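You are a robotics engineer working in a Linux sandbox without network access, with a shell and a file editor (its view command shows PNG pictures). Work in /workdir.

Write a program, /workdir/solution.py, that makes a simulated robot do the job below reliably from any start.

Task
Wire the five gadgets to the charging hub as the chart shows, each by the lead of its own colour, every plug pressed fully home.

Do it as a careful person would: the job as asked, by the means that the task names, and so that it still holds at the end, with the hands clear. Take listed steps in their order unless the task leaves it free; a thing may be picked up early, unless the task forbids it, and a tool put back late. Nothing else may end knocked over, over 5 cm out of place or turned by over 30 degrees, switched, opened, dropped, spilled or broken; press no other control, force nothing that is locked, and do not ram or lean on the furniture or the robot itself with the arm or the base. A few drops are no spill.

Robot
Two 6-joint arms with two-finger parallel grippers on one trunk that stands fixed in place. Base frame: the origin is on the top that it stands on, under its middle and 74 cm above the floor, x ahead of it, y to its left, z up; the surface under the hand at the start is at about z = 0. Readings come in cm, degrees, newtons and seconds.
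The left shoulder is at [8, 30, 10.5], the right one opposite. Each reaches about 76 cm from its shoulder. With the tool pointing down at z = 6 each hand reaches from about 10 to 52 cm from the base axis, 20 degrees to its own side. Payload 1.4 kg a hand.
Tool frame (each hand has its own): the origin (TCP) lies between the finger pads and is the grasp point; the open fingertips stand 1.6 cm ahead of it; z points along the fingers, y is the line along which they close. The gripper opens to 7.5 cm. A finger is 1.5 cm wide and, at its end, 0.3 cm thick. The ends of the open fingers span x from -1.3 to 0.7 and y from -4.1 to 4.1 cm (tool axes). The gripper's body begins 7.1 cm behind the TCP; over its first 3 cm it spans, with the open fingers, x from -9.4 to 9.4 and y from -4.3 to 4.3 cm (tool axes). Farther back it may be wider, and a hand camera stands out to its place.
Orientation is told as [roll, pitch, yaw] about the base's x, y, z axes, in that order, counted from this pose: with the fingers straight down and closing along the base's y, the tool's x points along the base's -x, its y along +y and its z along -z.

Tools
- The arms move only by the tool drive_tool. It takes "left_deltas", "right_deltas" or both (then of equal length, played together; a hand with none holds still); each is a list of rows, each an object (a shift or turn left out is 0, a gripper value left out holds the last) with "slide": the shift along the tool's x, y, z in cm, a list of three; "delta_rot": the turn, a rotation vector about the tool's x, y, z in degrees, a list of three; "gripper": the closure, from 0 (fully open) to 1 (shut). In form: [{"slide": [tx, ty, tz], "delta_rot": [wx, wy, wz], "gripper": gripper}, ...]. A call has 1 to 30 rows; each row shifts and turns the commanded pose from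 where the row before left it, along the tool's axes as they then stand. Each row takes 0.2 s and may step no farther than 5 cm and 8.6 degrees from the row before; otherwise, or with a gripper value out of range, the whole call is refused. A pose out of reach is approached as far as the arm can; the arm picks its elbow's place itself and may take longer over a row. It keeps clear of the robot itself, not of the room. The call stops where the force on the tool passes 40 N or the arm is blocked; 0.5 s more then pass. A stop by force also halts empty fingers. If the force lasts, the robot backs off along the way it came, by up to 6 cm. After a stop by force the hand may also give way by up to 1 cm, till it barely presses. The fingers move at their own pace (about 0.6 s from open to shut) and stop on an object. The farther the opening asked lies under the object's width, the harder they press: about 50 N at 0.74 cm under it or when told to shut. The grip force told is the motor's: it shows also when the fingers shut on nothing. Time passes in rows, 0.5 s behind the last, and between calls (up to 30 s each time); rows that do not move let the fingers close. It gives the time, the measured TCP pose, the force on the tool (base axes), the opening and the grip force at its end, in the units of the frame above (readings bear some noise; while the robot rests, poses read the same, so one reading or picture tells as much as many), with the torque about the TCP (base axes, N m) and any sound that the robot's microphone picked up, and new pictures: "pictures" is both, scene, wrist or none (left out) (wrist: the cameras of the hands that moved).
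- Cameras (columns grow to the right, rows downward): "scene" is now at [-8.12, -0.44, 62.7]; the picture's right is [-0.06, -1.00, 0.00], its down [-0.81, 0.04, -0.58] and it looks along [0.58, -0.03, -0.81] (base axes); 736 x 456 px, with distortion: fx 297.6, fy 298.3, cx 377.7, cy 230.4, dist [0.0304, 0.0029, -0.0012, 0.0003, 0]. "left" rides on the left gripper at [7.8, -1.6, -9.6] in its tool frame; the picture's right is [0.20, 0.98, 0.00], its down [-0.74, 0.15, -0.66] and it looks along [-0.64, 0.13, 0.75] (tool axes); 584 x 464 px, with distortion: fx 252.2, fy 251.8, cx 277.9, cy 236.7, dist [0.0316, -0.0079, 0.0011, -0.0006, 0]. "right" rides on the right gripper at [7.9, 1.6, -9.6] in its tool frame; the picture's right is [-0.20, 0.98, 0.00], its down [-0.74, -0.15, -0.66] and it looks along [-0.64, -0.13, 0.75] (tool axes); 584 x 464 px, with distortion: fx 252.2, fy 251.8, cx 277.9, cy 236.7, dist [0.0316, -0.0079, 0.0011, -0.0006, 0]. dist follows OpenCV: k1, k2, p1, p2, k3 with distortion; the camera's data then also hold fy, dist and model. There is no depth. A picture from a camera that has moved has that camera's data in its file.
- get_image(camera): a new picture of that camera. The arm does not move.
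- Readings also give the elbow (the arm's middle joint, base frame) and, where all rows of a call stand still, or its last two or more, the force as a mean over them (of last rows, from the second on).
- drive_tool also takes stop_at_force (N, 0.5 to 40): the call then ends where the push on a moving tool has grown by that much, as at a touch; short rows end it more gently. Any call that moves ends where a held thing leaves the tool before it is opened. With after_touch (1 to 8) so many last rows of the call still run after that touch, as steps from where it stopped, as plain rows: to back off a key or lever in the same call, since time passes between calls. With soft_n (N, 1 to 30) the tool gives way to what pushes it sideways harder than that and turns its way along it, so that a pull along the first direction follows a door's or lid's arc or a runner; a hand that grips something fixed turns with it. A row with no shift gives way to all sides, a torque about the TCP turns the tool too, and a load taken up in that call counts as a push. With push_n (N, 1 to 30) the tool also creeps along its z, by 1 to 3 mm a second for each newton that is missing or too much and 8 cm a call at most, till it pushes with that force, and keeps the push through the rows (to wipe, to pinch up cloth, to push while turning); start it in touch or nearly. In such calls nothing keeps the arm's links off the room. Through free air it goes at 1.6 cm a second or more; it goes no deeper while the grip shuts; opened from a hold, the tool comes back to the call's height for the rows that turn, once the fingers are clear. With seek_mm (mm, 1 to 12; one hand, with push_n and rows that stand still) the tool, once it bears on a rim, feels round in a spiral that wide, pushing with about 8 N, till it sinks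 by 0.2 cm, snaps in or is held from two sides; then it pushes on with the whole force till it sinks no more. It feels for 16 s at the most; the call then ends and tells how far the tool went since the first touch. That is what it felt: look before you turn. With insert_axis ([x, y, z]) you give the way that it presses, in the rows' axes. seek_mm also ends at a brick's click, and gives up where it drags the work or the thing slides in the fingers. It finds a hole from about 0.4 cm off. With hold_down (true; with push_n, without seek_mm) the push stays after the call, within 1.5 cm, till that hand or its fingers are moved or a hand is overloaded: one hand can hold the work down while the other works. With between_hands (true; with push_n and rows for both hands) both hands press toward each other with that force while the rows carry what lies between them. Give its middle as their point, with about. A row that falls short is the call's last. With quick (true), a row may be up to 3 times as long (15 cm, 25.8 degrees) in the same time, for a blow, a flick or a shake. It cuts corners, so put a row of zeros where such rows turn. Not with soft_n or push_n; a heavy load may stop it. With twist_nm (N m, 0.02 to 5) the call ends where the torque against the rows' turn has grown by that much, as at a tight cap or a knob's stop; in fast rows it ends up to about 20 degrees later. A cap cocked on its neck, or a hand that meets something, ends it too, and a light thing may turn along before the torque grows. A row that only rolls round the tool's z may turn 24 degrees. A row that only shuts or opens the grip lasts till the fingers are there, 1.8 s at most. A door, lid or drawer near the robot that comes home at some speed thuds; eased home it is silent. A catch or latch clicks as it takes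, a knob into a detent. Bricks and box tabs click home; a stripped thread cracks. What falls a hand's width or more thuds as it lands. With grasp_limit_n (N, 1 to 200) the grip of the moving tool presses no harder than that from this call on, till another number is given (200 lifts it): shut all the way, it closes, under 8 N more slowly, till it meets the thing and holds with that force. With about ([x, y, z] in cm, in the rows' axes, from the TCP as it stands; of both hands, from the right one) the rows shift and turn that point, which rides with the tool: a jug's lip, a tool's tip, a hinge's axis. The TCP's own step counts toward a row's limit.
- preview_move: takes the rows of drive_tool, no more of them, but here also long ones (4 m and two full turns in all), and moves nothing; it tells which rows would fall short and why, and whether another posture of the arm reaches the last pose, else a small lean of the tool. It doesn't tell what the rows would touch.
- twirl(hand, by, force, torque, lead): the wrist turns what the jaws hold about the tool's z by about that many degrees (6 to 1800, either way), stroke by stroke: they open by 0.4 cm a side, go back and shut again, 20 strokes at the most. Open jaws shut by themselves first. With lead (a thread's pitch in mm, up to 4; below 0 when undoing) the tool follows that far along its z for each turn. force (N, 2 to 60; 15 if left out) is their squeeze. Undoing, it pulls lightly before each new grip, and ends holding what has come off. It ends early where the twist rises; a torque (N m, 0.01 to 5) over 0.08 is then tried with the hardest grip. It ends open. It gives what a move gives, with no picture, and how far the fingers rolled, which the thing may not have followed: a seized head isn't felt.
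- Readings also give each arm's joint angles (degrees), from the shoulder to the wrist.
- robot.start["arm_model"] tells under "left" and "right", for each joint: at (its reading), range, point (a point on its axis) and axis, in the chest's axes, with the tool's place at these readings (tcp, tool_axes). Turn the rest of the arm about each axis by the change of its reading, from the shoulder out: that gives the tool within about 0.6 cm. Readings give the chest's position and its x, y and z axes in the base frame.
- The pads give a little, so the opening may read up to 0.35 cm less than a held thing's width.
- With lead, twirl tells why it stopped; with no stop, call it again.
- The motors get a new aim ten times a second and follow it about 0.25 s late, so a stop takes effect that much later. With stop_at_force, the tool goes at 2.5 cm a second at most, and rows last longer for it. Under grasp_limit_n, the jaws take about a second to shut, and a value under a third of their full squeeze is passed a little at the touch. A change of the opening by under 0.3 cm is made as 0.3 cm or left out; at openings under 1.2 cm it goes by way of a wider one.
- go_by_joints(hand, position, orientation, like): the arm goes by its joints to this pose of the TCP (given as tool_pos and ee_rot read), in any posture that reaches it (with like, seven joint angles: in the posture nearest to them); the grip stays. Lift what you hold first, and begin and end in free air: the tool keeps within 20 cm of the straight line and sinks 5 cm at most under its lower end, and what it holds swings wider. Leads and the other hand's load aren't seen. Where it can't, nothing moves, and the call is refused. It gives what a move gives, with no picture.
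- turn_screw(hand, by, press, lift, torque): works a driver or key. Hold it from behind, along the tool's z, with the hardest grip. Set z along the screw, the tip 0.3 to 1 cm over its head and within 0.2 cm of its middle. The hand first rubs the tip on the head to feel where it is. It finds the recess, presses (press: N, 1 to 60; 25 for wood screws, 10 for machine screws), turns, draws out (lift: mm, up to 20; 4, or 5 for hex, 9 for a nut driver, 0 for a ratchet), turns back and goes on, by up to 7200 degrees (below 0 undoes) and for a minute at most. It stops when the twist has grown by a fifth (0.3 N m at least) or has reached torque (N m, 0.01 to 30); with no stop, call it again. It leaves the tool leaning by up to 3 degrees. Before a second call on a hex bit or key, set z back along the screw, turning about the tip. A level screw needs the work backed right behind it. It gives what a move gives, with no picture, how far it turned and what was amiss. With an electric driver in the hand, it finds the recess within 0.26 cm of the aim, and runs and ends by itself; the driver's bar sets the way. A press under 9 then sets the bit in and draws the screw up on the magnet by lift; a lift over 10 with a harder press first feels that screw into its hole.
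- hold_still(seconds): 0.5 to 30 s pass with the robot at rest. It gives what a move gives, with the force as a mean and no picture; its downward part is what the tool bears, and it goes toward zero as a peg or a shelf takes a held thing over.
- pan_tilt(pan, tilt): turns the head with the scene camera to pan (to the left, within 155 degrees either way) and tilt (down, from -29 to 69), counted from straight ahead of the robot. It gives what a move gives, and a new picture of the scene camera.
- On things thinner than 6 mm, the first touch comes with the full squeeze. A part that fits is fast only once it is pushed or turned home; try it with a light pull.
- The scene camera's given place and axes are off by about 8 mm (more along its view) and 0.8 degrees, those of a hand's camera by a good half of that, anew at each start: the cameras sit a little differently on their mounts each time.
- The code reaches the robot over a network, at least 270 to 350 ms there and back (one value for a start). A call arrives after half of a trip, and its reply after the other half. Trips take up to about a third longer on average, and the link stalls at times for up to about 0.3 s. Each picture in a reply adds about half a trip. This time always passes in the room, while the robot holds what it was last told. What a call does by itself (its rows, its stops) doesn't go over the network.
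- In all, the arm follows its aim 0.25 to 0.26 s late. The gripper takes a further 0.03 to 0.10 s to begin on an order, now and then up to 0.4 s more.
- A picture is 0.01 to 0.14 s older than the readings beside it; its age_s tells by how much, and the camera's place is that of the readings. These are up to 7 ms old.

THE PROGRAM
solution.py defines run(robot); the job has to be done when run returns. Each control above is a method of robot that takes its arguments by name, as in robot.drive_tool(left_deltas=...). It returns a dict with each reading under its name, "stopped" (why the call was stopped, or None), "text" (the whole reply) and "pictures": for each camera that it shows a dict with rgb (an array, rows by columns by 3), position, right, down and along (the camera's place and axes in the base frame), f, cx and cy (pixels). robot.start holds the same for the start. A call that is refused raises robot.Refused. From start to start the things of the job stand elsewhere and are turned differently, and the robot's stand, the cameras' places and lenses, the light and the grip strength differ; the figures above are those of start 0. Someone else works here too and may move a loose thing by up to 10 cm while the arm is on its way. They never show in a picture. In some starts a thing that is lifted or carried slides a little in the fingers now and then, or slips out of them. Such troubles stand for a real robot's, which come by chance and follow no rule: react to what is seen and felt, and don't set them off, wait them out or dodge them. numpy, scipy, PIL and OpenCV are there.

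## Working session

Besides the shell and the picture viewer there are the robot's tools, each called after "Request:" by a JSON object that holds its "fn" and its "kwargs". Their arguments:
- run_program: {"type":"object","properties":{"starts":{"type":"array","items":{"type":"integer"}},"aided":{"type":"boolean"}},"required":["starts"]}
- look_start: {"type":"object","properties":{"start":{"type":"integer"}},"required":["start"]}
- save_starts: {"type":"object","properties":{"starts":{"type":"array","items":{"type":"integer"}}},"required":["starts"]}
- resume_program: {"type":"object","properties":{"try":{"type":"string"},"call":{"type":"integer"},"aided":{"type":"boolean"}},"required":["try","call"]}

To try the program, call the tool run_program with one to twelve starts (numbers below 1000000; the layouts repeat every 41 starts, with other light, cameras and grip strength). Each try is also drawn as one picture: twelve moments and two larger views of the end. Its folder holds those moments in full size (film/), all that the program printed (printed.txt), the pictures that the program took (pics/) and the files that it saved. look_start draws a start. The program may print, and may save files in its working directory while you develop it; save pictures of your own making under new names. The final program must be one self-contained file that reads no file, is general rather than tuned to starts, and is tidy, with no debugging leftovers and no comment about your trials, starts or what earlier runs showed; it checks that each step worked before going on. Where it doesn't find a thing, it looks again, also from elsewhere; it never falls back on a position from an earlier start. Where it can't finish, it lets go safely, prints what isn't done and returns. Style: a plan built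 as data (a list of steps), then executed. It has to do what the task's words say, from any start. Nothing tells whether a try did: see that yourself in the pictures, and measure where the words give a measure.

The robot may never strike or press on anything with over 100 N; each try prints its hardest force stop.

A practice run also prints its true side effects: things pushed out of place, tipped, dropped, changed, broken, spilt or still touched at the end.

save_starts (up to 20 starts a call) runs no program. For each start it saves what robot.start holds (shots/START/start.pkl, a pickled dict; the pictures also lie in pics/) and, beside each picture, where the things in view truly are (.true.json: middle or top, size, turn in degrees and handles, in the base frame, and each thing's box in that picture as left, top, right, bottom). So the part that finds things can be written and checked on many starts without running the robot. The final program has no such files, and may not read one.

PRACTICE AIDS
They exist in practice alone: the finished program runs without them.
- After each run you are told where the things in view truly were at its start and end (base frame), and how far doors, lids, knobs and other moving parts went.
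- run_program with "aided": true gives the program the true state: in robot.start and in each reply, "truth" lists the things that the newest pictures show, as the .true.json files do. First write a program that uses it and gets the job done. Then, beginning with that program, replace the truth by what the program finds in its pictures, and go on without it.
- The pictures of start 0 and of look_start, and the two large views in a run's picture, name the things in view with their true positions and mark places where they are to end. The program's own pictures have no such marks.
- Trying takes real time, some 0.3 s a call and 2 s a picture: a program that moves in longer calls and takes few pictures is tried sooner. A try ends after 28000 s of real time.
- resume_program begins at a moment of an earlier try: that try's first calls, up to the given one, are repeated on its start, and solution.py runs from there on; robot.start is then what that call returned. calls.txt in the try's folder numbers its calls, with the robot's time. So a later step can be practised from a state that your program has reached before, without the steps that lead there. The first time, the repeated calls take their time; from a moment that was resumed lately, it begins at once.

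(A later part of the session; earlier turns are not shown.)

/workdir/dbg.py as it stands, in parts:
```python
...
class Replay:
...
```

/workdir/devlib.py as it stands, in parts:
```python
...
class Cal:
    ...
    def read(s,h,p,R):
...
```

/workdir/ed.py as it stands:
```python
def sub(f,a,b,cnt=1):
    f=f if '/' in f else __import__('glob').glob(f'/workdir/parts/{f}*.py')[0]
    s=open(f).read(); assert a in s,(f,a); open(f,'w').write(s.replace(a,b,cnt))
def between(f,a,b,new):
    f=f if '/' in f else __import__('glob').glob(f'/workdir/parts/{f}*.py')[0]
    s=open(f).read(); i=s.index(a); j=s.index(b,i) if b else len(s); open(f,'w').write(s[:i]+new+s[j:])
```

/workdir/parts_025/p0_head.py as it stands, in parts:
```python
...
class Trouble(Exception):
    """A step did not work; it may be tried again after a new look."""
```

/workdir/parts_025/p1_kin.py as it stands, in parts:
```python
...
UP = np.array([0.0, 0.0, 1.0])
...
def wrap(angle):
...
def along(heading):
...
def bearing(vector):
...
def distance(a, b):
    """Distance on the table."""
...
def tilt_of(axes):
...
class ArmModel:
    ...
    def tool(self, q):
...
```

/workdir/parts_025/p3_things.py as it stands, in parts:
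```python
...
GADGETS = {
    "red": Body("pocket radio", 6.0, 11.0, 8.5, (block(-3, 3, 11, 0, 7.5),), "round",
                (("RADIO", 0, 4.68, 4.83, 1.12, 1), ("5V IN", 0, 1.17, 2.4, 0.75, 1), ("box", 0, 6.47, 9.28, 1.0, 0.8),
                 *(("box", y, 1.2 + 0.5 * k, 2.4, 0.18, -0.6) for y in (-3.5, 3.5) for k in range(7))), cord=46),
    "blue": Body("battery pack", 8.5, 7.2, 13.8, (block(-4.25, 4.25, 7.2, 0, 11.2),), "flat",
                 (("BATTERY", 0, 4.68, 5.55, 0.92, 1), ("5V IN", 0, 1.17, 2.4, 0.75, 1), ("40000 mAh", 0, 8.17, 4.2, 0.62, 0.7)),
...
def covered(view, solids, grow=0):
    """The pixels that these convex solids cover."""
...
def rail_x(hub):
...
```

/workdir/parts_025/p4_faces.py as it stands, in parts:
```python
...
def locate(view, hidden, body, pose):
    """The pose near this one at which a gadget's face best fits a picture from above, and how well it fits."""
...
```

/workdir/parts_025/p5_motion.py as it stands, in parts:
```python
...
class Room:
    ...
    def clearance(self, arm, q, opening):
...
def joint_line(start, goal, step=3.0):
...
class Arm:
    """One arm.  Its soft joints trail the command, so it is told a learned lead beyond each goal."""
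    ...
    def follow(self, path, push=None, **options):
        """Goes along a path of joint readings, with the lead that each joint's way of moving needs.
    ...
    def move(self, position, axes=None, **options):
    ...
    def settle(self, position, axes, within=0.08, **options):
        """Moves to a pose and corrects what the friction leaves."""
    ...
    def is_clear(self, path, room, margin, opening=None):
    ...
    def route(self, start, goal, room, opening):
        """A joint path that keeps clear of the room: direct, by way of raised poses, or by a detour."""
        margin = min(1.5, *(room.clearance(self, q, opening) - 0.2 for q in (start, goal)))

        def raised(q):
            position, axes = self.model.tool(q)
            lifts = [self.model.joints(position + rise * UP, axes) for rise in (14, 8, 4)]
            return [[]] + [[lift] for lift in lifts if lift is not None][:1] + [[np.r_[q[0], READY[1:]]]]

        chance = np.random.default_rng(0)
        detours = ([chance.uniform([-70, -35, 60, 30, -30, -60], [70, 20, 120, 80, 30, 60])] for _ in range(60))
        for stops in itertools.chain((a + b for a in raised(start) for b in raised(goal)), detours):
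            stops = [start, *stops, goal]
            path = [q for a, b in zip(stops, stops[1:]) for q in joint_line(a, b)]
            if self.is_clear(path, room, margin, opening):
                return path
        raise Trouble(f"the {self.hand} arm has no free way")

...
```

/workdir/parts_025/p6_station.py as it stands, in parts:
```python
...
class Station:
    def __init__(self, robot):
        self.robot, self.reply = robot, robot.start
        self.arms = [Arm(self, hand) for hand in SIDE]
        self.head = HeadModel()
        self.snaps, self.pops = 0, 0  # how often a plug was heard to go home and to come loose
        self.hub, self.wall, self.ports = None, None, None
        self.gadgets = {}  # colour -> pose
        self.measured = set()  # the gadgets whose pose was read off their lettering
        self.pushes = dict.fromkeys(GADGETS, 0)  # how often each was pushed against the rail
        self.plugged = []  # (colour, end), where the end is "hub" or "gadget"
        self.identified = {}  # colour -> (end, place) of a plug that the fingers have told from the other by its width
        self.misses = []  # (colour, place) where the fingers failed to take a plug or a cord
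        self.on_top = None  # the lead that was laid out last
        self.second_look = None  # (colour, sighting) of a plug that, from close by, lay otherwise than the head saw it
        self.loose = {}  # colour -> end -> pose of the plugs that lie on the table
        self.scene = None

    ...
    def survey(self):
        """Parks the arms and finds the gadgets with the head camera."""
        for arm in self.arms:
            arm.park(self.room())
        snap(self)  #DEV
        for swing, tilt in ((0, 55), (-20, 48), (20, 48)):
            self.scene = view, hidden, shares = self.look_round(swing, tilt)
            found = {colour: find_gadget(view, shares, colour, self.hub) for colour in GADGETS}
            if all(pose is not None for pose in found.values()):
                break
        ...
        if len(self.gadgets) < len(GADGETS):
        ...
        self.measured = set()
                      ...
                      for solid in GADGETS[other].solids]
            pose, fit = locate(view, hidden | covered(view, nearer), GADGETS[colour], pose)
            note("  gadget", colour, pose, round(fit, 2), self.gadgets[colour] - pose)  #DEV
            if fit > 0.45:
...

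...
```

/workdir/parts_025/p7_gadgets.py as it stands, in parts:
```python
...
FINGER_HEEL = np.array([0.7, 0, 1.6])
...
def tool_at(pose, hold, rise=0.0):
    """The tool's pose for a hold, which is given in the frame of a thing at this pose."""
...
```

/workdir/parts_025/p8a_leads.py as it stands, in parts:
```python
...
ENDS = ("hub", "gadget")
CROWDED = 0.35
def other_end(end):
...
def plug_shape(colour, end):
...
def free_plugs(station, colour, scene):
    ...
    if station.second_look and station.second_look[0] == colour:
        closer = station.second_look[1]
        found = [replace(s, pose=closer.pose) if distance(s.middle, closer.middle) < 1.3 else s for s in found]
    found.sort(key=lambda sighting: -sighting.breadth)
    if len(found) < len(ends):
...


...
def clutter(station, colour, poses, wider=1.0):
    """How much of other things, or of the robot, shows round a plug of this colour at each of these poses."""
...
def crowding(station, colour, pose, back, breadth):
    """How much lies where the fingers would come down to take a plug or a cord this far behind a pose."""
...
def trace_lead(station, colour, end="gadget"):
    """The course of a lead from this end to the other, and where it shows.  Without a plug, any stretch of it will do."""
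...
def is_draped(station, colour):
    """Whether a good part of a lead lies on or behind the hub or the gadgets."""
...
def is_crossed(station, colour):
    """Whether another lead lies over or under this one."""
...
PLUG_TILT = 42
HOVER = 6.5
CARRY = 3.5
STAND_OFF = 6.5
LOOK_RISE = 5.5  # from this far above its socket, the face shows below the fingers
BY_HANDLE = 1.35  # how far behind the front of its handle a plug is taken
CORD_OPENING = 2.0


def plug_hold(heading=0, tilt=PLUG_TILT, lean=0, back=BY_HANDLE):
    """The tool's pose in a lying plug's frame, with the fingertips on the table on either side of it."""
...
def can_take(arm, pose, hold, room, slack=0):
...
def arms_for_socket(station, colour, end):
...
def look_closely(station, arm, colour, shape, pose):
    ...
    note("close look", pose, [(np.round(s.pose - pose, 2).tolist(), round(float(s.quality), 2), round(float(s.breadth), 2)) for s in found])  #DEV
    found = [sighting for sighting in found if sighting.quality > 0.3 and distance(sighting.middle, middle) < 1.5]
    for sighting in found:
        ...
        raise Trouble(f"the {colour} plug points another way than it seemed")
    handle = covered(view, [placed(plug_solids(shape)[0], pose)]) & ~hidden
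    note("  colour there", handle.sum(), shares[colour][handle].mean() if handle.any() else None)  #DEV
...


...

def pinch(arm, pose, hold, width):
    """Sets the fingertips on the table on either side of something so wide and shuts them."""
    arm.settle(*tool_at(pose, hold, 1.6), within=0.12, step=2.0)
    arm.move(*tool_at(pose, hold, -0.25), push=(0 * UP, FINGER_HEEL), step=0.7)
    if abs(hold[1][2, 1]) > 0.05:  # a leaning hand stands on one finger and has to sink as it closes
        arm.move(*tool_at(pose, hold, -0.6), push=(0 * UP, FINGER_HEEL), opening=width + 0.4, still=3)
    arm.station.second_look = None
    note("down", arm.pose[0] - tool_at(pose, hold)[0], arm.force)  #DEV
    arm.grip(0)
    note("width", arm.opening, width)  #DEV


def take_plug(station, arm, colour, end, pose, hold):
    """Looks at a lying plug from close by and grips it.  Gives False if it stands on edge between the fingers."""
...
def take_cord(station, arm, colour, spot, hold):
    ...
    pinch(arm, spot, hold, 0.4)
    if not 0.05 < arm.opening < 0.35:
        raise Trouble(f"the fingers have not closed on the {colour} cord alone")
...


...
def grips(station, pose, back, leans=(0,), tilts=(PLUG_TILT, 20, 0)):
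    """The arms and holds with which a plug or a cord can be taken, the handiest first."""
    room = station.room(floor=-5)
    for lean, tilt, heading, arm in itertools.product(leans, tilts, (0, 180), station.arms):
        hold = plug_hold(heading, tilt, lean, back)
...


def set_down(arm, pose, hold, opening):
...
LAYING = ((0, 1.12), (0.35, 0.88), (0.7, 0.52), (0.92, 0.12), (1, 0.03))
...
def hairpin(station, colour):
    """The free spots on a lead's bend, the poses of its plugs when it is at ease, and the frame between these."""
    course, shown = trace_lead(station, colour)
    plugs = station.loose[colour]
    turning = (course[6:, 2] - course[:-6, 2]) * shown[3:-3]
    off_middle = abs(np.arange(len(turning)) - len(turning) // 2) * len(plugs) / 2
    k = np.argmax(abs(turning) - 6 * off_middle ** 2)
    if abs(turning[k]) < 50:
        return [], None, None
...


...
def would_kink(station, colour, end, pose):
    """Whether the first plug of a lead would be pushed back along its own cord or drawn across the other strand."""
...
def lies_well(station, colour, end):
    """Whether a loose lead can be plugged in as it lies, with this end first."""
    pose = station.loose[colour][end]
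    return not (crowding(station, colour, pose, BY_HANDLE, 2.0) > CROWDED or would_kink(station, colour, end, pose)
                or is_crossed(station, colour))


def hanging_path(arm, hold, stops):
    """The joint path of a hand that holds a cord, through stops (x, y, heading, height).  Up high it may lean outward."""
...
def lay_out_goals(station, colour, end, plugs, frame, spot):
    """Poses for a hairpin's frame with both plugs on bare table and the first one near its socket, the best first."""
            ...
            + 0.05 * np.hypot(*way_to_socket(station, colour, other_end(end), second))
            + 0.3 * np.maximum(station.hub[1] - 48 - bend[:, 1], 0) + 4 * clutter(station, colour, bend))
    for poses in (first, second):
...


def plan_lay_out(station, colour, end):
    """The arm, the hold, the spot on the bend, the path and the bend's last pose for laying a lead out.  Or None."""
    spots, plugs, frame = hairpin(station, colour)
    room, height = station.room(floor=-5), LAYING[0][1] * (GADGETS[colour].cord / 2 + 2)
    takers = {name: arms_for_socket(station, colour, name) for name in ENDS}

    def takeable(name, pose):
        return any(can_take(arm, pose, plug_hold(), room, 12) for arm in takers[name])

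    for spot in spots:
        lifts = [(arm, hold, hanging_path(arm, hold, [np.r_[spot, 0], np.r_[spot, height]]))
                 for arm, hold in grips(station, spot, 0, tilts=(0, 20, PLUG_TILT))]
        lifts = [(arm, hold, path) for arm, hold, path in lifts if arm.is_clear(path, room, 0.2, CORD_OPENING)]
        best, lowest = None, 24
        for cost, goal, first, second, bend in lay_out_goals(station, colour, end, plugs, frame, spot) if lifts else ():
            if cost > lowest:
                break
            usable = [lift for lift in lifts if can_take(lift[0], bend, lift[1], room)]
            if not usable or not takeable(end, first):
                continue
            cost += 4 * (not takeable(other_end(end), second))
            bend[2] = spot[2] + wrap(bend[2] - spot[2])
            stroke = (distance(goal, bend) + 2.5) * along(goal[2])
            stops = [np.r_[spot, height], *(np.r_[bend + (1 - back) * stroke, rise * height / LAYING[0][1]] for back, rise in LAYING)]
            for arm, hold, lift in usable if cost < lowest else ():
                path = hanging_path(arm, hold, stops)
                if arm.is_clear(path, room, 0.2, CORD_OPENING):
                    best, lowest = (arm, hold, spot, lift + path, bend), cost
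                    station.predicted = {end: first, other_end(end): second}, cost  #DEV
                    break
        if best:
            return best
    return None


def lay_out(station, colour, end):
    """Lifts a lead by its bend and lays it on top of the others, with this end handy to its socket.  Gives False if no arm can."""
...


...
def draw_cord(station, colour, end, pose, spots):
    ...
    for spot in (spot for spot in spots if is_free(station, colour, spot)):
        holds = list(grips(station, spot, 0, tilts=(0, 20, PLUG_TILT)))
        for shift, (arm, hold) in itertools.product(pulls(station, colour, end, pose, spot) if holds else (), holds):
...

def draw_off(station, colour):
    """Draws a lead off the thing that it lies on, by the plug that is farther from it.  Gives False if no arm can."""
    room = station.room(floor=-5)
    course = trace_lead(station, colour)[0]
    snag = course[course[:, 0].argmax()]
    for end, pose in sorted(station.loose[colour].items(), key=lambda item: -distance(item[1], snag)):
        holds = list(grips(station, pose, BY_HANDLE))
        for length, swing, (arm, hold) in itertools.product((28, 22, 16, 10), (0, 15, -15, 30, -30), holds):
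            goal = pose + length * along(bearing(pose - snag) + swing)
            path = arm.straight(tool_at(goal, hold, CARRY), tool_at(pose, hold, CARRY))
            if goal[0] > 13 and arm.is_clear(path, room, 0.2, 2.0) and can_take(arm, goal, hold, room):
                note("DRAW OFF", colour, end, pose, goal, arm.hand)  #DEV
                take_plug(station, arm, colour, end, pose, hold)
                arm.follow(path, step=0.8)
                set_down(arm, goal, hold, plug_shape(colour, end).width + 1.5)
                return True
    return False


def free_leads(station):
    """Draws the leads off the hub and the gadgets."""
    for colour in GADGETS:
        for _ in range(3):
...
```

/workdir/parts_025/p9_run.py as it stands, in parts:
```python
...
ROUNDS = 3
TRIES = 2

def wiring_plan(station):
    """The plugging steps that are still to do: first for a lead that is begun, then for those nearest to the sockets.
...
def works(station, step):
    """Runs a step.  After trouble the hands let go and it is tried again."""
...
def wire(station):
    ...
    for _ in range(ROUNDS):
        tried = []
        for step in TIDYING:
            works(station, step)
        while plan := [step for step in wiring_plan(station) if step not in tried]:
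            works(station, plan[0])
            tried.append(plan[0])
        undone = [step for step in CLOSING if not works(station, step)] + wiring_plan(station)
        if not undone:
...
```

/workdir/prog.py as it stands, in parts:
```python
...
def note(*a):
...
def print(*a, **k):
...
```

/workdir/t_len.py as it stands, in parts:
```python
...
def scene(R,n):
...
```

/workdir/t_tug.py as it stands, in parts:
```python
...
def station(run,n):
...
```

View /workdir/v/a.png

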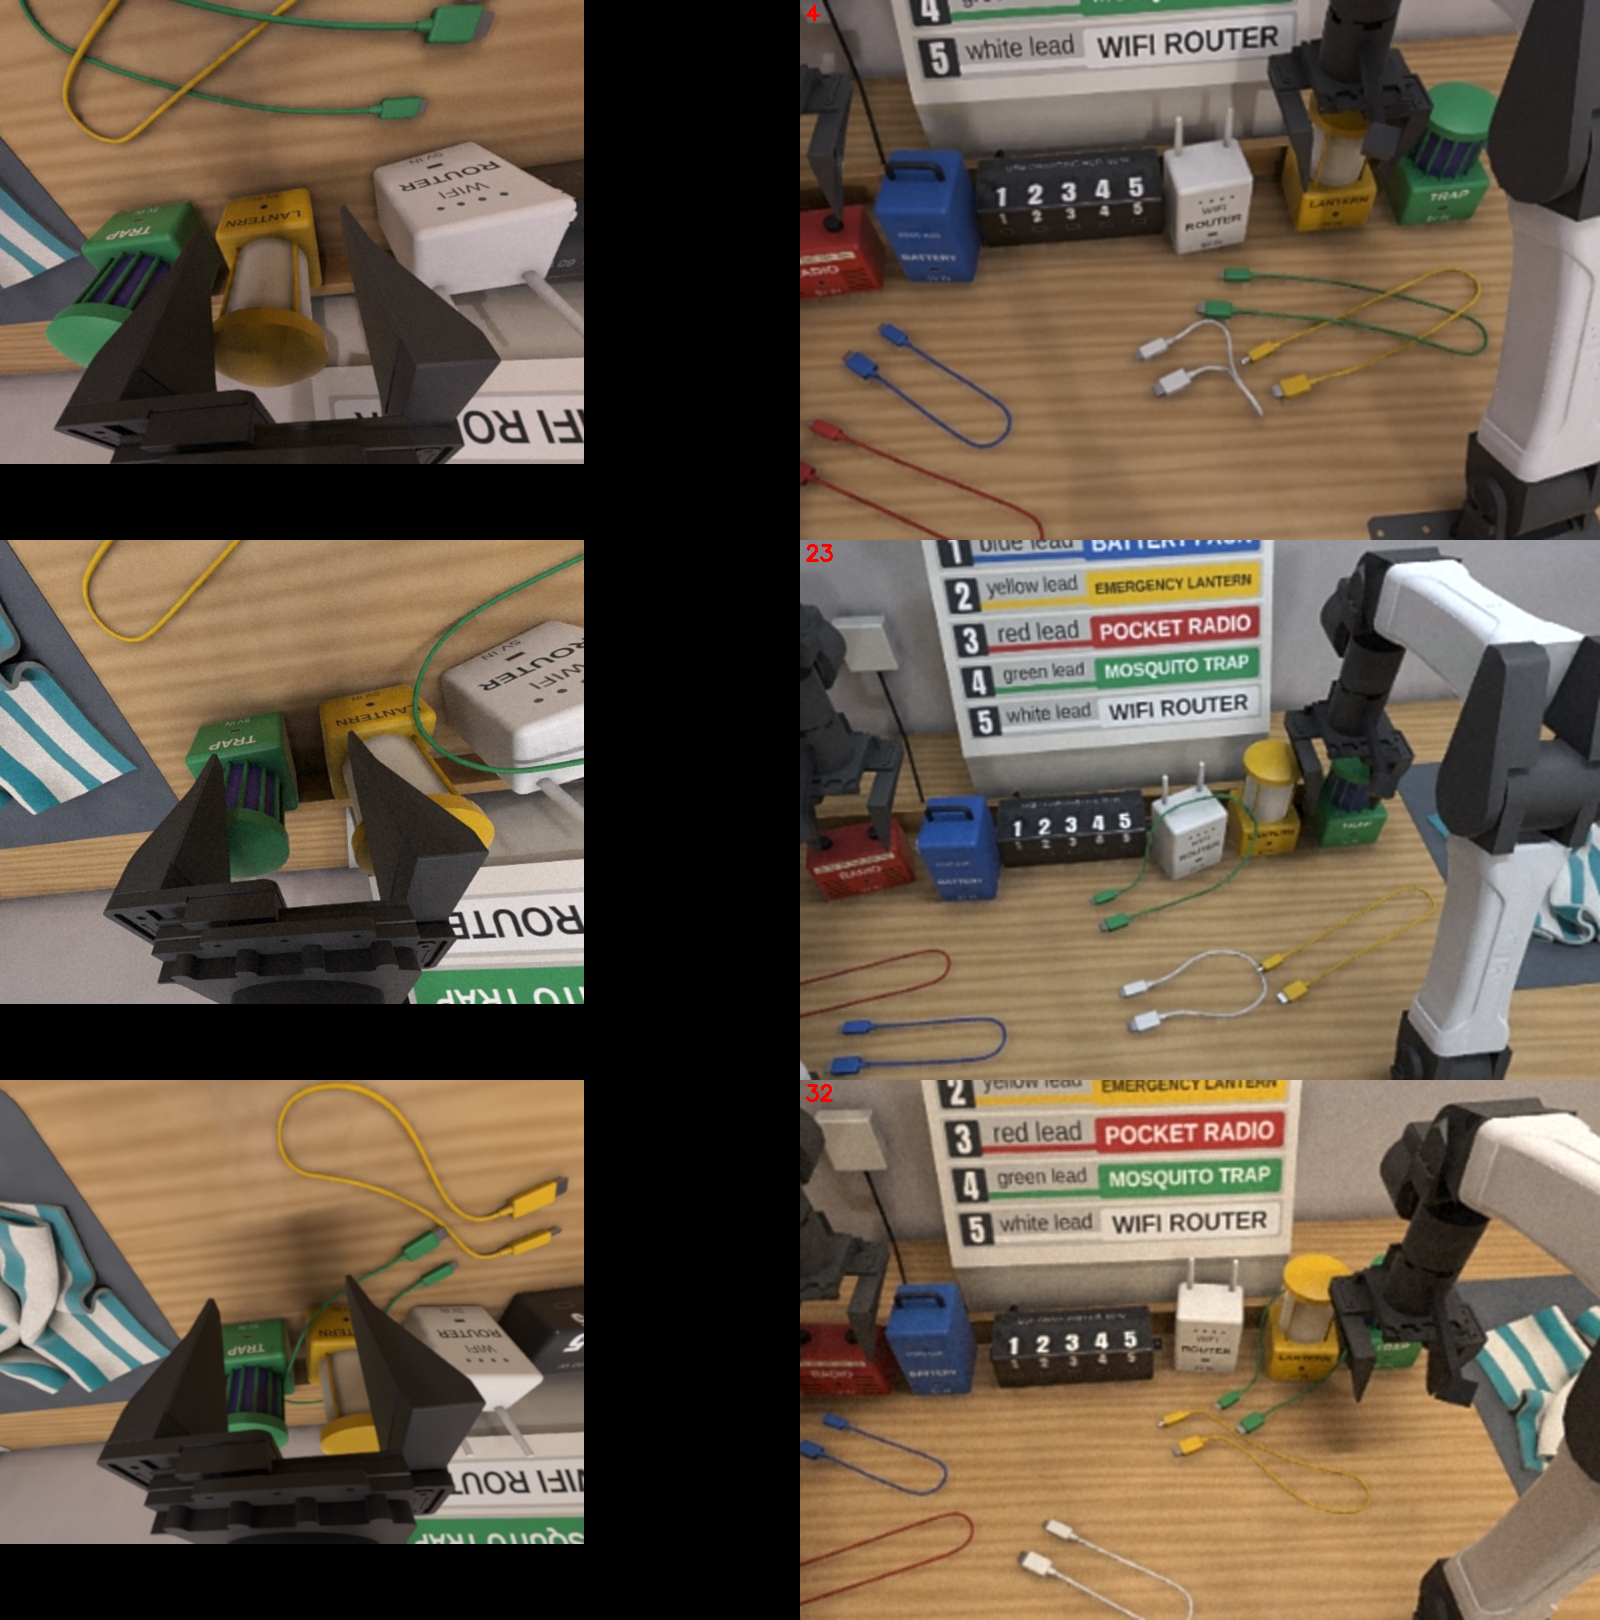

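```bash
cd /workdir && cat > e1.py <<'EOF'
from ed import *
# pinch
between('p8a','def pinch(','    arm.station.second_look = None','''def pinch(arm, pose, hold, width):
    """Feels for the table with the fingertips on either side of something so wide and shuts them."""
    arm.settle(*tool_at(pose, hold, 1.6), within=0.12, step=2.0)
    if arm.pose[0][2] > tool_at(pose, hold, 2.4)[0][2]:
        raise Trouble("something holds the hand up")
    for depth in (0.35, 0.7, 1.05):
        arm.move(*tool_at(pose, hold, -depth), push=(0 * UP, FINGER_HEEL), step=0.7)
        if arm.pose[0][2] > tool_at(pose, hold, 0.27 - depth)[0][2]:
            break
    if abs(hold[1][2, 1]) > 0.05:  # a leaning hand stands on one finger and has to sink as it closes
        arm.move(*tool_at(pose, hold, -depth - 0.25), push=(0 * UP, FINGER_HEEL), opening=width + 0.4, still=3)
''')
sub('p8a',"if not 0.05 < arm.opening < 0.35:","if not 0.02 < arm.opening < 0.35:")
# second look
sub('p8a',"""        closer = station.second_look[1]
        found = [replace(s, pose=closer.pose) if distance(s.middle, closer.middle) < 1.3 else s for s in found]
""","""        _, seemed, closer = station.second_look
        found = [replace(s, pose=closer) if distance(s.middle, seemed) < 1.3 else s for s in found]
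""")
between('p8a','    found = [sighting for sighting in found if sighting.quality > 0.3 and','    handle = covered(view','''    twins = [place for place in station.loose[colour].values() if distance(place, pose) > 0.5]
    found = [sighting for sighting in found if sighting.quality > (0.3 if distance(sighting.middle, middle) < 1.5 else 0.7)
             and all(distance(sighting.pose, place) > 1.5 for place in twins)]
    for sighting in found:
        if distance(sighting.middle, middle) < 1.5 and abs(wrap(sighting.pose[2] - pose[2])) < 25:
            # The hand's slanting view is sure across its line of sight; along it, the head's steep one is better.
            sight_line = along(bearing(middle - view.position))
            return sighting.pose - 0.75 * np.clip((sighting.pose - pose) @ sight_line, -0.8, 0.8) * sight_line
    if found and not station.second_look:
        station.second_look = colour, middle, min(found, key=lambda sighting: distance(sighting.middle, middle)).pose
        raise Trouble(f"the {colour} plug lies otherwise than it seemed")
''')
sub('p6',"# (colour, sighting) of a plug that, from close by, lay otherwise than the head saw it","# (colour, where the head saw it, its pose from close by) of a plug on which the cameras differ")
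# grips and lay-outs
sub('p8a',"""    room = station.room(floor=-5)
    for lean, tilt, heading, arm in itertools.product(leans, tilts, (0, 180), station.arms):""","""    room = station.room(grow=0.4, floor=-5)
    for lean, tilt, heading, arm in itertools.product(leans, tilts, (0, 180), station.arms):""")
sub('p8a',"""    pose = station.loose[colour][end]
    return not (crowding(station, colour, pose, BY_HANDLE, 2.0) > CROWDED or would_kink(station, colour, end, pose)
                or is_crossed(station, colour))
""","""    plugs = station.loose[colour]
    return (len(plugs) == len(ENDS) and all(crowding(station, colour, pose, BY_HANDLE, 2.0) < CROWDED for pose in plugs.values())
            and any(grips(station, plugs[other_end(end)], BY_HANDLE))
            and not would_kink(station, colour, end, plugs[end]) and not is_crossed(station, colour))
""")
sub('p8a',"""            + 0.3 * np.maximum(station.hub[1] - 48 - bend[:, 1], 0) + 4 * clutter(station, colour, bend))""",
"""            + 0.3 * np.maximum(station.hub[1] - 48 - bend[:, 1], 0) + 0.3 * np.maximum(13 - bend[:, 0], 0)
            + 4 * clutter(station, colour, bend))""")
between('p8a','def plan_lay_out(','def lay_out(','''def plan_lay_out(station, colour, end):
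    """The arm, the hold, the spot on the bend, the path and the bend's last pose for laying a lead out.  Or None."""
    spots, plugs, frame = hairpin(station, colour)
    room, height = station.room(floor=-5), LAYING[0][1] * (GADGETS[colour].cord / 2 + 2)
    takers = {name: arms_for_socket(station, colour, name) for name in ENDS}

    def takeable(name, pose):
        return any(can_take(arm, pose, plug_hold(), room, 12) for arm in takers[name])

    best, lowest = None, 28
    for tilt, (rank, spot) in itertools.product(CORD_TILTS, enumerate(spots)):
        handicap = 0.12 * tilt + 0.7 * rank
        lifts = [(arm, hold, hanging_path(arm, hold, [np.r_[spot, 0], np.r_[spot, height]]))
                 for arm, hold in (grips(station, spot, 0, tilts=(tilt,)) if handicap + 3 < lowest else ())]
        lifts = [(arm, hold, path) for arm, hold, path in lifts if arm.is_clear(path, room, 0.2, CORD_OPENING)]
        for cost, goal, first, second, bend in lay_out_goals(station, colour, end, plugs, frame, spot) if lifts else ():
            if handicap + cost > lowest:
                break
            usable = [lift for lift in lifts if can_take(lift[0], bend, lift[1], room)]
            if not usable or not takeable(end, first):
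                continue
            cost += handicap + 4 * (not takeable(other_end(end), second))
            bend[2] = spot[2] + wrap(bend[2] - spot[2])
            stroke = (distance(goal, bend) + 2.5) * along(goal[2])
            stops = [np.r_[spot, height], *(np.r_[bend + (1 - back) * stroke, rise * height / LAYING[0][1]] for back, rise in LAYING)]
            for arm, hold, lift in usable if cost < lowest else ():
                path = hanging_path(arm, hold, stops)
                if arm.is_clear(path, room, 0.2, CORD_OPENING):
                    best, lowest = (arm, hold, spot, lift + path, bend), cost
                    station.predicted = {end: first, other_end(end): second}, cost  #DEV
                    break
    return best


''')
sub('p8a',"CORD_OPENING = 2.0\n","CORD_OPENING = 2.0\nCORD_TILTS = (0, 20, PLUG_TILT)  # upright fingers have most of their pads on a cord\n")
sub('p8a',"list(grips(station, spot, 0, tilts=(0, 20, PLUG_TILT)))","list(grips(station, spot, 0, tilts=CORD_TILTS))")
between('p8a','def draw_off(','def free_leads(','''def draw_off(station, colour):
    """Lifts a plug over the thing that its lead lies on or round, and draws the lead away.  Gives False if no arm can."""
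    room = station.room(floor=-5)
    for end in station.loose[colour]:
        pose, course = station.loose[colour][end], trace_lead(station, colour, end)[0]
        snag, far_end = course[course[:, 0].argmax()], course[-1]
        over = [np.r_[min(x, rail_x(station.hub)), y, pose[2], LIFT_OVER] for x, y, _ in (pose, snag, far_end)]
        holds = list(grips(station, pose, BY_HANDLE))
        for length, swing, (arm, hold) in itertools.product((34, 27, 20), (0, 20, -20, 40, -40), holds):
            goal = np.r_[(snag + length * along(bearing(far_end - snag) + swing))[:2], pose[2]]
            if goal[0] > 14 and can_take(arm, goal, hold, room):
                path = hanging_path(arm, hold, [np.r_[pose, 0], *over, np.r_[goal, CARRY]])
                if arm.is_clear(path, room, 0.2, 2.0):
                    note("DRAW OFF", colour, end, pose, snag, far_end, goal, arm.hand)  #DEV
                    take_plug(station, arm, colour, end, pose, hold)
                    arm.follow(path, step=1.0)
                    set_down(arm, goal, hold, plug_shape(colour, end).width + 1.5)
                    return True
    return False


''')
sub('p8a',"CARRY = 3.5\n","CARRY = 3.5\nLIFT_OVER = 22\n")
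# route
between('p5','''        margin = min(1.5, *(room.clearance(self, q, opening) - 0.2''','''        def raised(q):''','''        at_ends = min(room.clearance(self, q, opening) - 0.2 for q in (start, goal))

''')
between('p5','''        chance = np.random.default_rng(0)''','''        raise Trouble(f"the {self.hand} arm has no free way")''','''        detours = np.random.default_rng(0).uniform([-70, -35, 60, 30, -30, -60], [70, 20, 120, 80, 30, 60], (60, 1, 6))
        ways = [[start, *stops, goal] for stops in (*(a + b for a in raised(start) for b in raised(goal)), *detours)]
        for margin, stops in itertools.product((1.5, 0.4), ways):
            path = [q for a, b in zip(stops, stops[1:]) for q in joint_line(a, b)]
            if self.is_clear(path, room, min(margin, at_ends), opening):
                return path
''')
# square gadgets
sub('p6',"""            pose, fit = locate(view, hidden | covered(view, nearer), GADGETS[colour], pose)
""","""            body, unseen = GADGETS[colour], hidden | covered(view, nearer)
            alike = [pose + [0, 0, by] for by in (-90, 90) if body.depth == body.width and abs(pose[2] + by) < 70]
            pose, fit = max((locate(view, unseen, body, guess) for guess in (pose, *alike)), key=lambda found: found[1])
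""")
# retries
sub('p9',"TRIES = 2","TRIES = 4")
sub('p9',"""        tried = []
""","""        put_off = []
""")
sub('p9',"""        while plan := [step for step in wiring_plan(station) if step not in tried]:
            works(station, plan[0])
            tried.append(plan[0])
""","""        while plan := [step for step in wiring_plan(station) if step not in put_off]:
            if works(station, plan[0]):
                put_off = [step for step in put_off if step.arguments[0] != plan[0].arguments[0]]
            else:
                put_off.append(plan[0])
""")
EOF
python3 e1.py && python3 build.py dev && timeout 550 python3 t_lay.py 147 149 150 154 162 163
```

```text
147 114 [47.27 -5.42  0.  ]
  red    [ 12.  25. 126.] handy 0 draped 0 crowd 0.1 kink 0 cross 1 LAY left [35. 29. 44.] 3.0 1s
  blue   [32. 19. 89.] handy 1 draped 0 crowd 0.1 kink 0 cross 1 LAY left [36. 24.  1.] 2.0 2s
  white  [ 20.  -3. 113.] handy 1 draped 0 crowd 0.1 kink 0 cross 1 LAY right [ 36. -24.  69.] 3.7 2s
  yellow [ 24. -26.  71.] handy 0 draped 0 crowd 0.1 kink 0 cross 1 LAY right [ 35. -28.  45.] 3.8 2s
  green  [34. -8. 72.] handy 1 draped 0 crowd 0.2 kink 0 cross 1 LAY right [ 35. -33.  52.] 5.2 2s
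149 97 [47.11 14.58  0.  ]
  red    None handy 0 draped 0 LAY left [28. 19. 60.] 4.6 1s
  blue   [ 33.  28. 123.] handy 0 draped 0 crowd 0.3 kink 0 cross 0 LAY left [35.  2. 38.] 8.7 3s
  white  [35. -7. 75.] handy 1 draped 0 crowd 0.1 kink 0 cross 1 LAY left [35. -1. 34.] 4.0 2s
  yellow [ 12. -11. 120.] handy 1 draped 0 crowd 0.1 kink 0 cross 1 LAY right [36.  3. 21.] 8.2 4s
  green  [ 32. -15.  92.] handy 1 draped 0 crowd 0.1 kink 1 cross 0 LAY right [ 36. -29.   2.] 6.3 3s
150 68 [47.38  4.61  0.  ]
  red    [ 36.  41. 121.] handy 0 draped 0 crowd 0.1 kink 0 cross 0 LAY left [38. 32. 36.] 8.5 3s
  blue   [36. 22. 71.] handy 1 draped 0 crowd 0.1 kink 0 cross 0 LAY left [25. 15. 41.] 7.4 2s
  white  [38.  5. 84.] handy 1 draped 0 crowd 0.1 kink 1 cross 0 LAY right [ 27. -10.  24.] 3.2 1s
  yellow [ 23. -21. 102.] handy 1 draped 0 crowd 0.1 kink 0 cross 1 LAY right [28. -1. 57.] 8.2 4s
  green  [ 36. -15.  74.] handy 1 draped 0 crowd 0.1 kink 0 cross 1 LAY right [ 36. -26. -11.] 4.3 3s
154 68 [47.21  4.62  0.  ]
  red    [25. 40. 88.] handy 1 draped 0 crowd 0.1 kink 0 cross 0 3s
  blue   [32. 22. 90.] handy 0 draped 0 crowd 0.1 kink 0 cross 1 LAY left [ 35.  25. -19.] 6.4 3s
  white  [ 37.  10. 119.] handy 0 draped 0 crowd 0.2 kink 1 cross 1 LAY left [ 37. -11.  24.] 5.9 1s
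  yellow [ 24. -20. 112.] handy 1 draped 0 crowd 0.4 kink 0 cross 1 LAY right [35. -8. 29.] 7.1 3s
  green  [ 34. -17.  59.] handy 1 draped 0 crowd 0.1 kink 0 cross 1 NO PLAN 4 2s
162 78 [47.33 -0.4   0.  ]
  red    [26. 32. 92.] handy 0 draped 0 crowd 0.1 kink 0 cross 0 LAY left [38. 38. 64.] 6.0 2s
  blue   [36. 32. 92.] handy 0 draped 0 crowd 0.1 kink 1 cross 0 LAY left [21.  2. 88.] 9.0 2s
  white  [31.  7. 85.] handy 1 draped 0 crowd 0.1 kink 0 cross 1 LAY right [36. -7. -3.] 2.3 2s
  yellow [ 37. -21.  83.] handy 0 draped 0 crowd 0.6 kink 0 cross 1 LAY right [ 26. -21.  88.] 6.6 2s
  green  [ 31. -10. 129.] handy 0 draped 0 crowd 0.1 kink 1 cross 1 LAY right [ 38. -40.  61.] 22.8 3s
163 105 [47.26  4.64  0.  ]
  red    [27. 20. 58.] handy 1 draped 0 crowd 0.1 kink 0 cross 1 LAY left [35. 34. 19.] 3.1 2s
  blue   [34. 29. 94.] handy 0 draped 0 crowd 0.1 kink 0 cross 0 LAY left [37. 36. 27.] 8.6 4s
  white  [ 20.   7. 127.] handy 1 draped 0 crowd 0.6 kink 1 cross 1 LAY left [ 29. -16.  -2.] 5.2 2s
  yellow [22. -8. 94.] handy 1 draped 0 crowd 0.1 kink 0 cross 0 2s
  green  [43. -5. 80.] handy 0 draped 0 crowd 0.1 kink 1 cross 0 LAY right [ 36. -37. -21.] 4.4 2s
```

```bash
cd /workdir && cat t_len.py dbg.py | head -90
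```

```text
from dbg import *
import sys,prog
prog.note=lambda *a:None
def scene(R,n):
    "station with the head view of the survey at or after call n"
    k=next(i for i,c in R.pics() if c=='scene' and i>=n); st,_,view,_=R.look(k)
    robot=[drum(4.5,0,25),*(s for a in st.arms for s in a.solids(a.q,a.opening))]
    st.scene=view,covered(view,robot,1),colour_shares(view,st.hub-[15,0,0],25)
    st.loose={c:free_plugs(st,c,st.scene) for c in GADGETS}
    return st
if __name__=='__main__':
  for r in sorted(glob.glob('runs/022_*')):
    R=Replay(r[5:]); st=scene(R,R.snaps[1]+1); s=r[9:]
    for c in GADGETS:
        L=st.loose[c]; s+=f' | {c[0]}'
        for e,p in L.items():
            t=lead_from(st,c,e); o=L.get(other_end(e))
            if o is not None:
                d=np.hypot(*(t[:,:2]-(o-3.2*along(o[2]))[:2]).T); k=d[8:].argmin()+8 if len(d)>8 else 0
                s+=f' {k}/{len(t)}({d[k]:.1f})'
            else: s+=f' -/{len(t)}'
    print(s)
from prog import *; from ds import *; from mont import mont
import glob,os
np.set_printoptions(precision=2,suppress=True,linewidth=200)
class Replay:
    "station at a given call of a recorded run"
    def __init__(s,run):
        s.run=sorted(glob.glob('/workdir/runs/'+run))[-1]; s.C=calls(s.run)
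        s.snaps=sorted(int(re.findall(r'state(\d+)',f)[0]) for f in glob.glob(s.run+'/state*.pkl'))
        first=[int(m[1]) for l in open(s.run+'/log.txt') if (m:=re.match(r'#(\d+) ',l))][0]; s.off=first-1
    def reply(s,n):
        r={}
        for c in s.C[:n-s.off+1]: r.update(c[2]); r['pictures']=c[2].get('pictures')
        return r
    def at(s,n):
        class R: start=s.reply(n); Refused=Exception
        k=max(x for x in s.snaps if x<=n); return resumed(R,f'{s.run}/state{k}.pkl')
    def pics(s): return [(i+s.off,c) for i,x in enumerate(s.C) for c in (x[2].get('pictures') or {}) if i]
    def img(s,n):
        (c,p),=s.C[n-s.off][2]['pictures'].items(); im=p['rgb'][...,::-1]
        return np.ascontiguousarray(im if c=='scene' else im[::-1,::-1])
    def look(s,n):
        st=s.at(n); (c,p),=st.reply['pictures'].items()
        if c=='scene': return st,None,View(p,st.head.camera(p)),None
        arm=st.arms[c=='right']; return (st,arm,*arm.look())
def gray(x): return np.dstack([np.clip(x*255,0,255).astype(np.uint8)]*3)
def flip(x): return np.ascontiguousarray(x[::-1,::-1])
```

```bash
cd /workdir && cat > t1.py <<'EOF'
from t_len import *
for r,n in (('022_start154',68),('022_start162',78)):
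    st=scene(Replay(r),n); spots,plugs,frame=hairpin(st,'green'); room=st.room(floor=-5); print(spots,plugs,frame)
    for spot in spots[:3]:
      for arm,hold in grips(st,spot,0,tilts=CORD_TILTS):
        out=[]
        for sh in (0,12):
            p=hanging_path(arm,hold,[np.r_[spot,0],np.r_[spot+sh*along(frame[2]),31]])
            out.append(None if p is None else round(min(room.clearance(arm,q,2) for q in p),1))
        print(spot,arm.hand,tilt_of(hold[1]).round(),out)
    print([(round(c,1),g) for c,g,*_ in list(lay_out_goals(st,'green','gadget',plugs,frame,spots[0]))[:8]])
EOF
python3 t1.py
```

```text
[array([ 18.87, -33.91, 157.95]), array([ 18.05, -33.33, 136.95]), array([ 19.84, -34.14, 175.95]), array([ 20.83, -33.97, 196.95])] {'hub': array([30.59, -9.68, 58.27]), 'gadget': array([ 34.17, -12.17,  58.95])} [ 32.38 -10.93  59.54]
[(np.float64(2.8), array([ 36.21, -24.2 , -30.  ])), (np.float64(3.0), array([ 36.21, -21.7 , -30.  ])), (np.float64(3.4), array([ 36.21, -21.7 , -15.  ])), (np.float64(3.5), array([ 36.21, -19.2 , -30.  ])), (np.float64(3.5), array([ 36.21, -19.2 , -15.  ])), (np.float64(5.0), array([ 33.71, -19.2 , -15.  ])), (np.float64(5.3), array([ 36.21, -26.7 , -30.  ])), (np.float64(5.3), array([ 36.21, -29.2 , -30.  ]))]
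[array([ 32.52, -39.07, 197.72]), array([ 31.52, -39.12, 164.72])] {'hub': array([ 27.25, -13.49, 125.8 ]), 'gadget': array([ 30.69, -10.84, 128.72])} [ 28.97 -12.16  97.51]
[ 32.52 -39.07 197.72] right 20.0 [np.float64(3.4), np.float64(3.5)]
[ 32.52 -39.07 197.72] right 42.0 [np.float64(6.0), np.float64(3.8)]
[ 31.52 -39.12 164.72] right -0.0 [np.float64(1.0), np.float64(1.1)]
[ 31.52 -39.12 164.72] right 20.0 [np.float64(4.5), np.float64(4.6)]
[ 31.52 -39.12 164.72] right 42.0 [np.float64(4.0), np.float64(3.4)]
[(np.float64(6.7), array([ 26.33, -22.19, -30.  ])), (np.float64(7.5), array([ 36.33, -12.19, -30.  ])), (np.float64(7.7), array([ 36.33, -14.69,   0.  ])), (np.float64(8.3), array([ 36.33,  -9.69, -30.  ])), (np.float64(9.3), array([ 23.83, -27.19,  60.  ])), (np.float64(9.4), array([ 23.83, -17.19, -15.  ])), (np.float64(9.6), array([ 23.83, -29.69,  60.  ])), (np.float64(9.6), array([ 23.83, -14.69, -15.  ]))]
```

```bash
cd /workdir && cat > t1.py <<'EOF'
from t_len import *
prog.note=print
prog.take_plug=lambda *a:None; prog.set_down=lambda *a:None; prog.Arm.follow=lambda s,p,**k:print(np.array([s.model.tool(q)[0] for q in p[::6]]).round())
for r,n in (('025_start146',43),('025_start155',43)):
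    st=scene(Replay(r),n); print([c for c in GADGETS if is_draped(st,c)], draw_off(st,'green'))
EOF
python3 t1.py
```

```text
  plugs red [([22.3, 44.5, 102.3], 1.0, 1.92), ([26.7, 45.4, 98.6], 0.81, 1.45)]
  plugs blue [([17.4, 31.4, 90.1], 1.0, 1.86), ([21.9, 31.2, 84.3], 0.94, 1.51)]
  plugs white [([18.6, -1.7, 103.8], 1.0, 2.2), ([22.8, -0.8, 106.8], 1.0, 1.92)]
  plugs yellow [([24.4, -18.1, 112.3], 1.0, 1.36), ([20.3, -20.1, 111.7], 1.0, 1.75)]
  plugs green [([32.5, 0.8, 107.9], 1.0, 1.79), ([36.6, 2.1, 111.6], 0.69, 1.49)]
DRAW OFF green hub [ 32.54   0.81 107.85] [ 51.27  -9.99 449.85] [ 37.87  -0.76 476.85] [ 23.26   9.29 107.85] left
[[33.  1.  3.]
 [33.  1. 14.]
 [34. -0. 24.]
 [44. -6. 24.]
 [48. -8. 24.]
 [39. -2. 24.]
 [32.  3. 17.]
 [26.  8.  8.]]
['green'] True
  plugs red [([19.1, 40.8, 105.2], 0.8, 1.19)]
  plugs blue [([36.3, 37.4, 67.2], 1.0, 1.95), ([40.2, 35.2, 62.0], 0.96, 1.6)]
  plugs white [([19.7, 10.0, 63.6], 1.0, 2.1), ([23.5, 7.6, 58.8], 1.0, 1.6)]
  plugs yellow [([36.3, -6.3, 109.2], 1.0, 1.58), ([32.1, -8.0, 107.7], 1.0, 1.97)]
  plugs green [([34.8, -15.9, 121.6], 1.0, 1.82), ([38.5, -13.6, 123.5], 0.7, 1.46)]
DRAW OFF green hub [ 34.83 -15.92 121.56] [ 58.11 -28.41 445.56] [ 40.78 -17.09 499.56] [ 29.65  -9.82 121.56] right
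[[ 36. -17.   3.]
 [ 36. -17.  14.]
 [ 37. -18.  24.]
 [ 46. -25.  24.]
 [ 49. -27.  24.]
 [ 41. -18.  24.]
 [ 36. -15.  14.]
 [ 30. -11.   5.]]
['green'] True
```

```bash
cd /workdir && python3 build.py dev && wc -l parts/*.py solution.py && python3 -c "import ast;ast.parse(open('solution.py').read())" && ls runs | tail -5
```

```text
    23 parts/p0_head.py
   177 parts/p1_kin.py
   185 parts/p2_view.py
   357 parts/p3_things.py
   122 parts/p4_faces.py
   272 parts/p5_motion.py
   157 parts/p6_station.py
   248 parts/p7_gadgets.py
   579 parts/p8a_leads.py
   244 parts/p8b_plugs.py
    76 parts/p9_run.py
  2494 solution.py
  4934 total
025_start157
025_start158
025_start161
025_start162
025_start163
```

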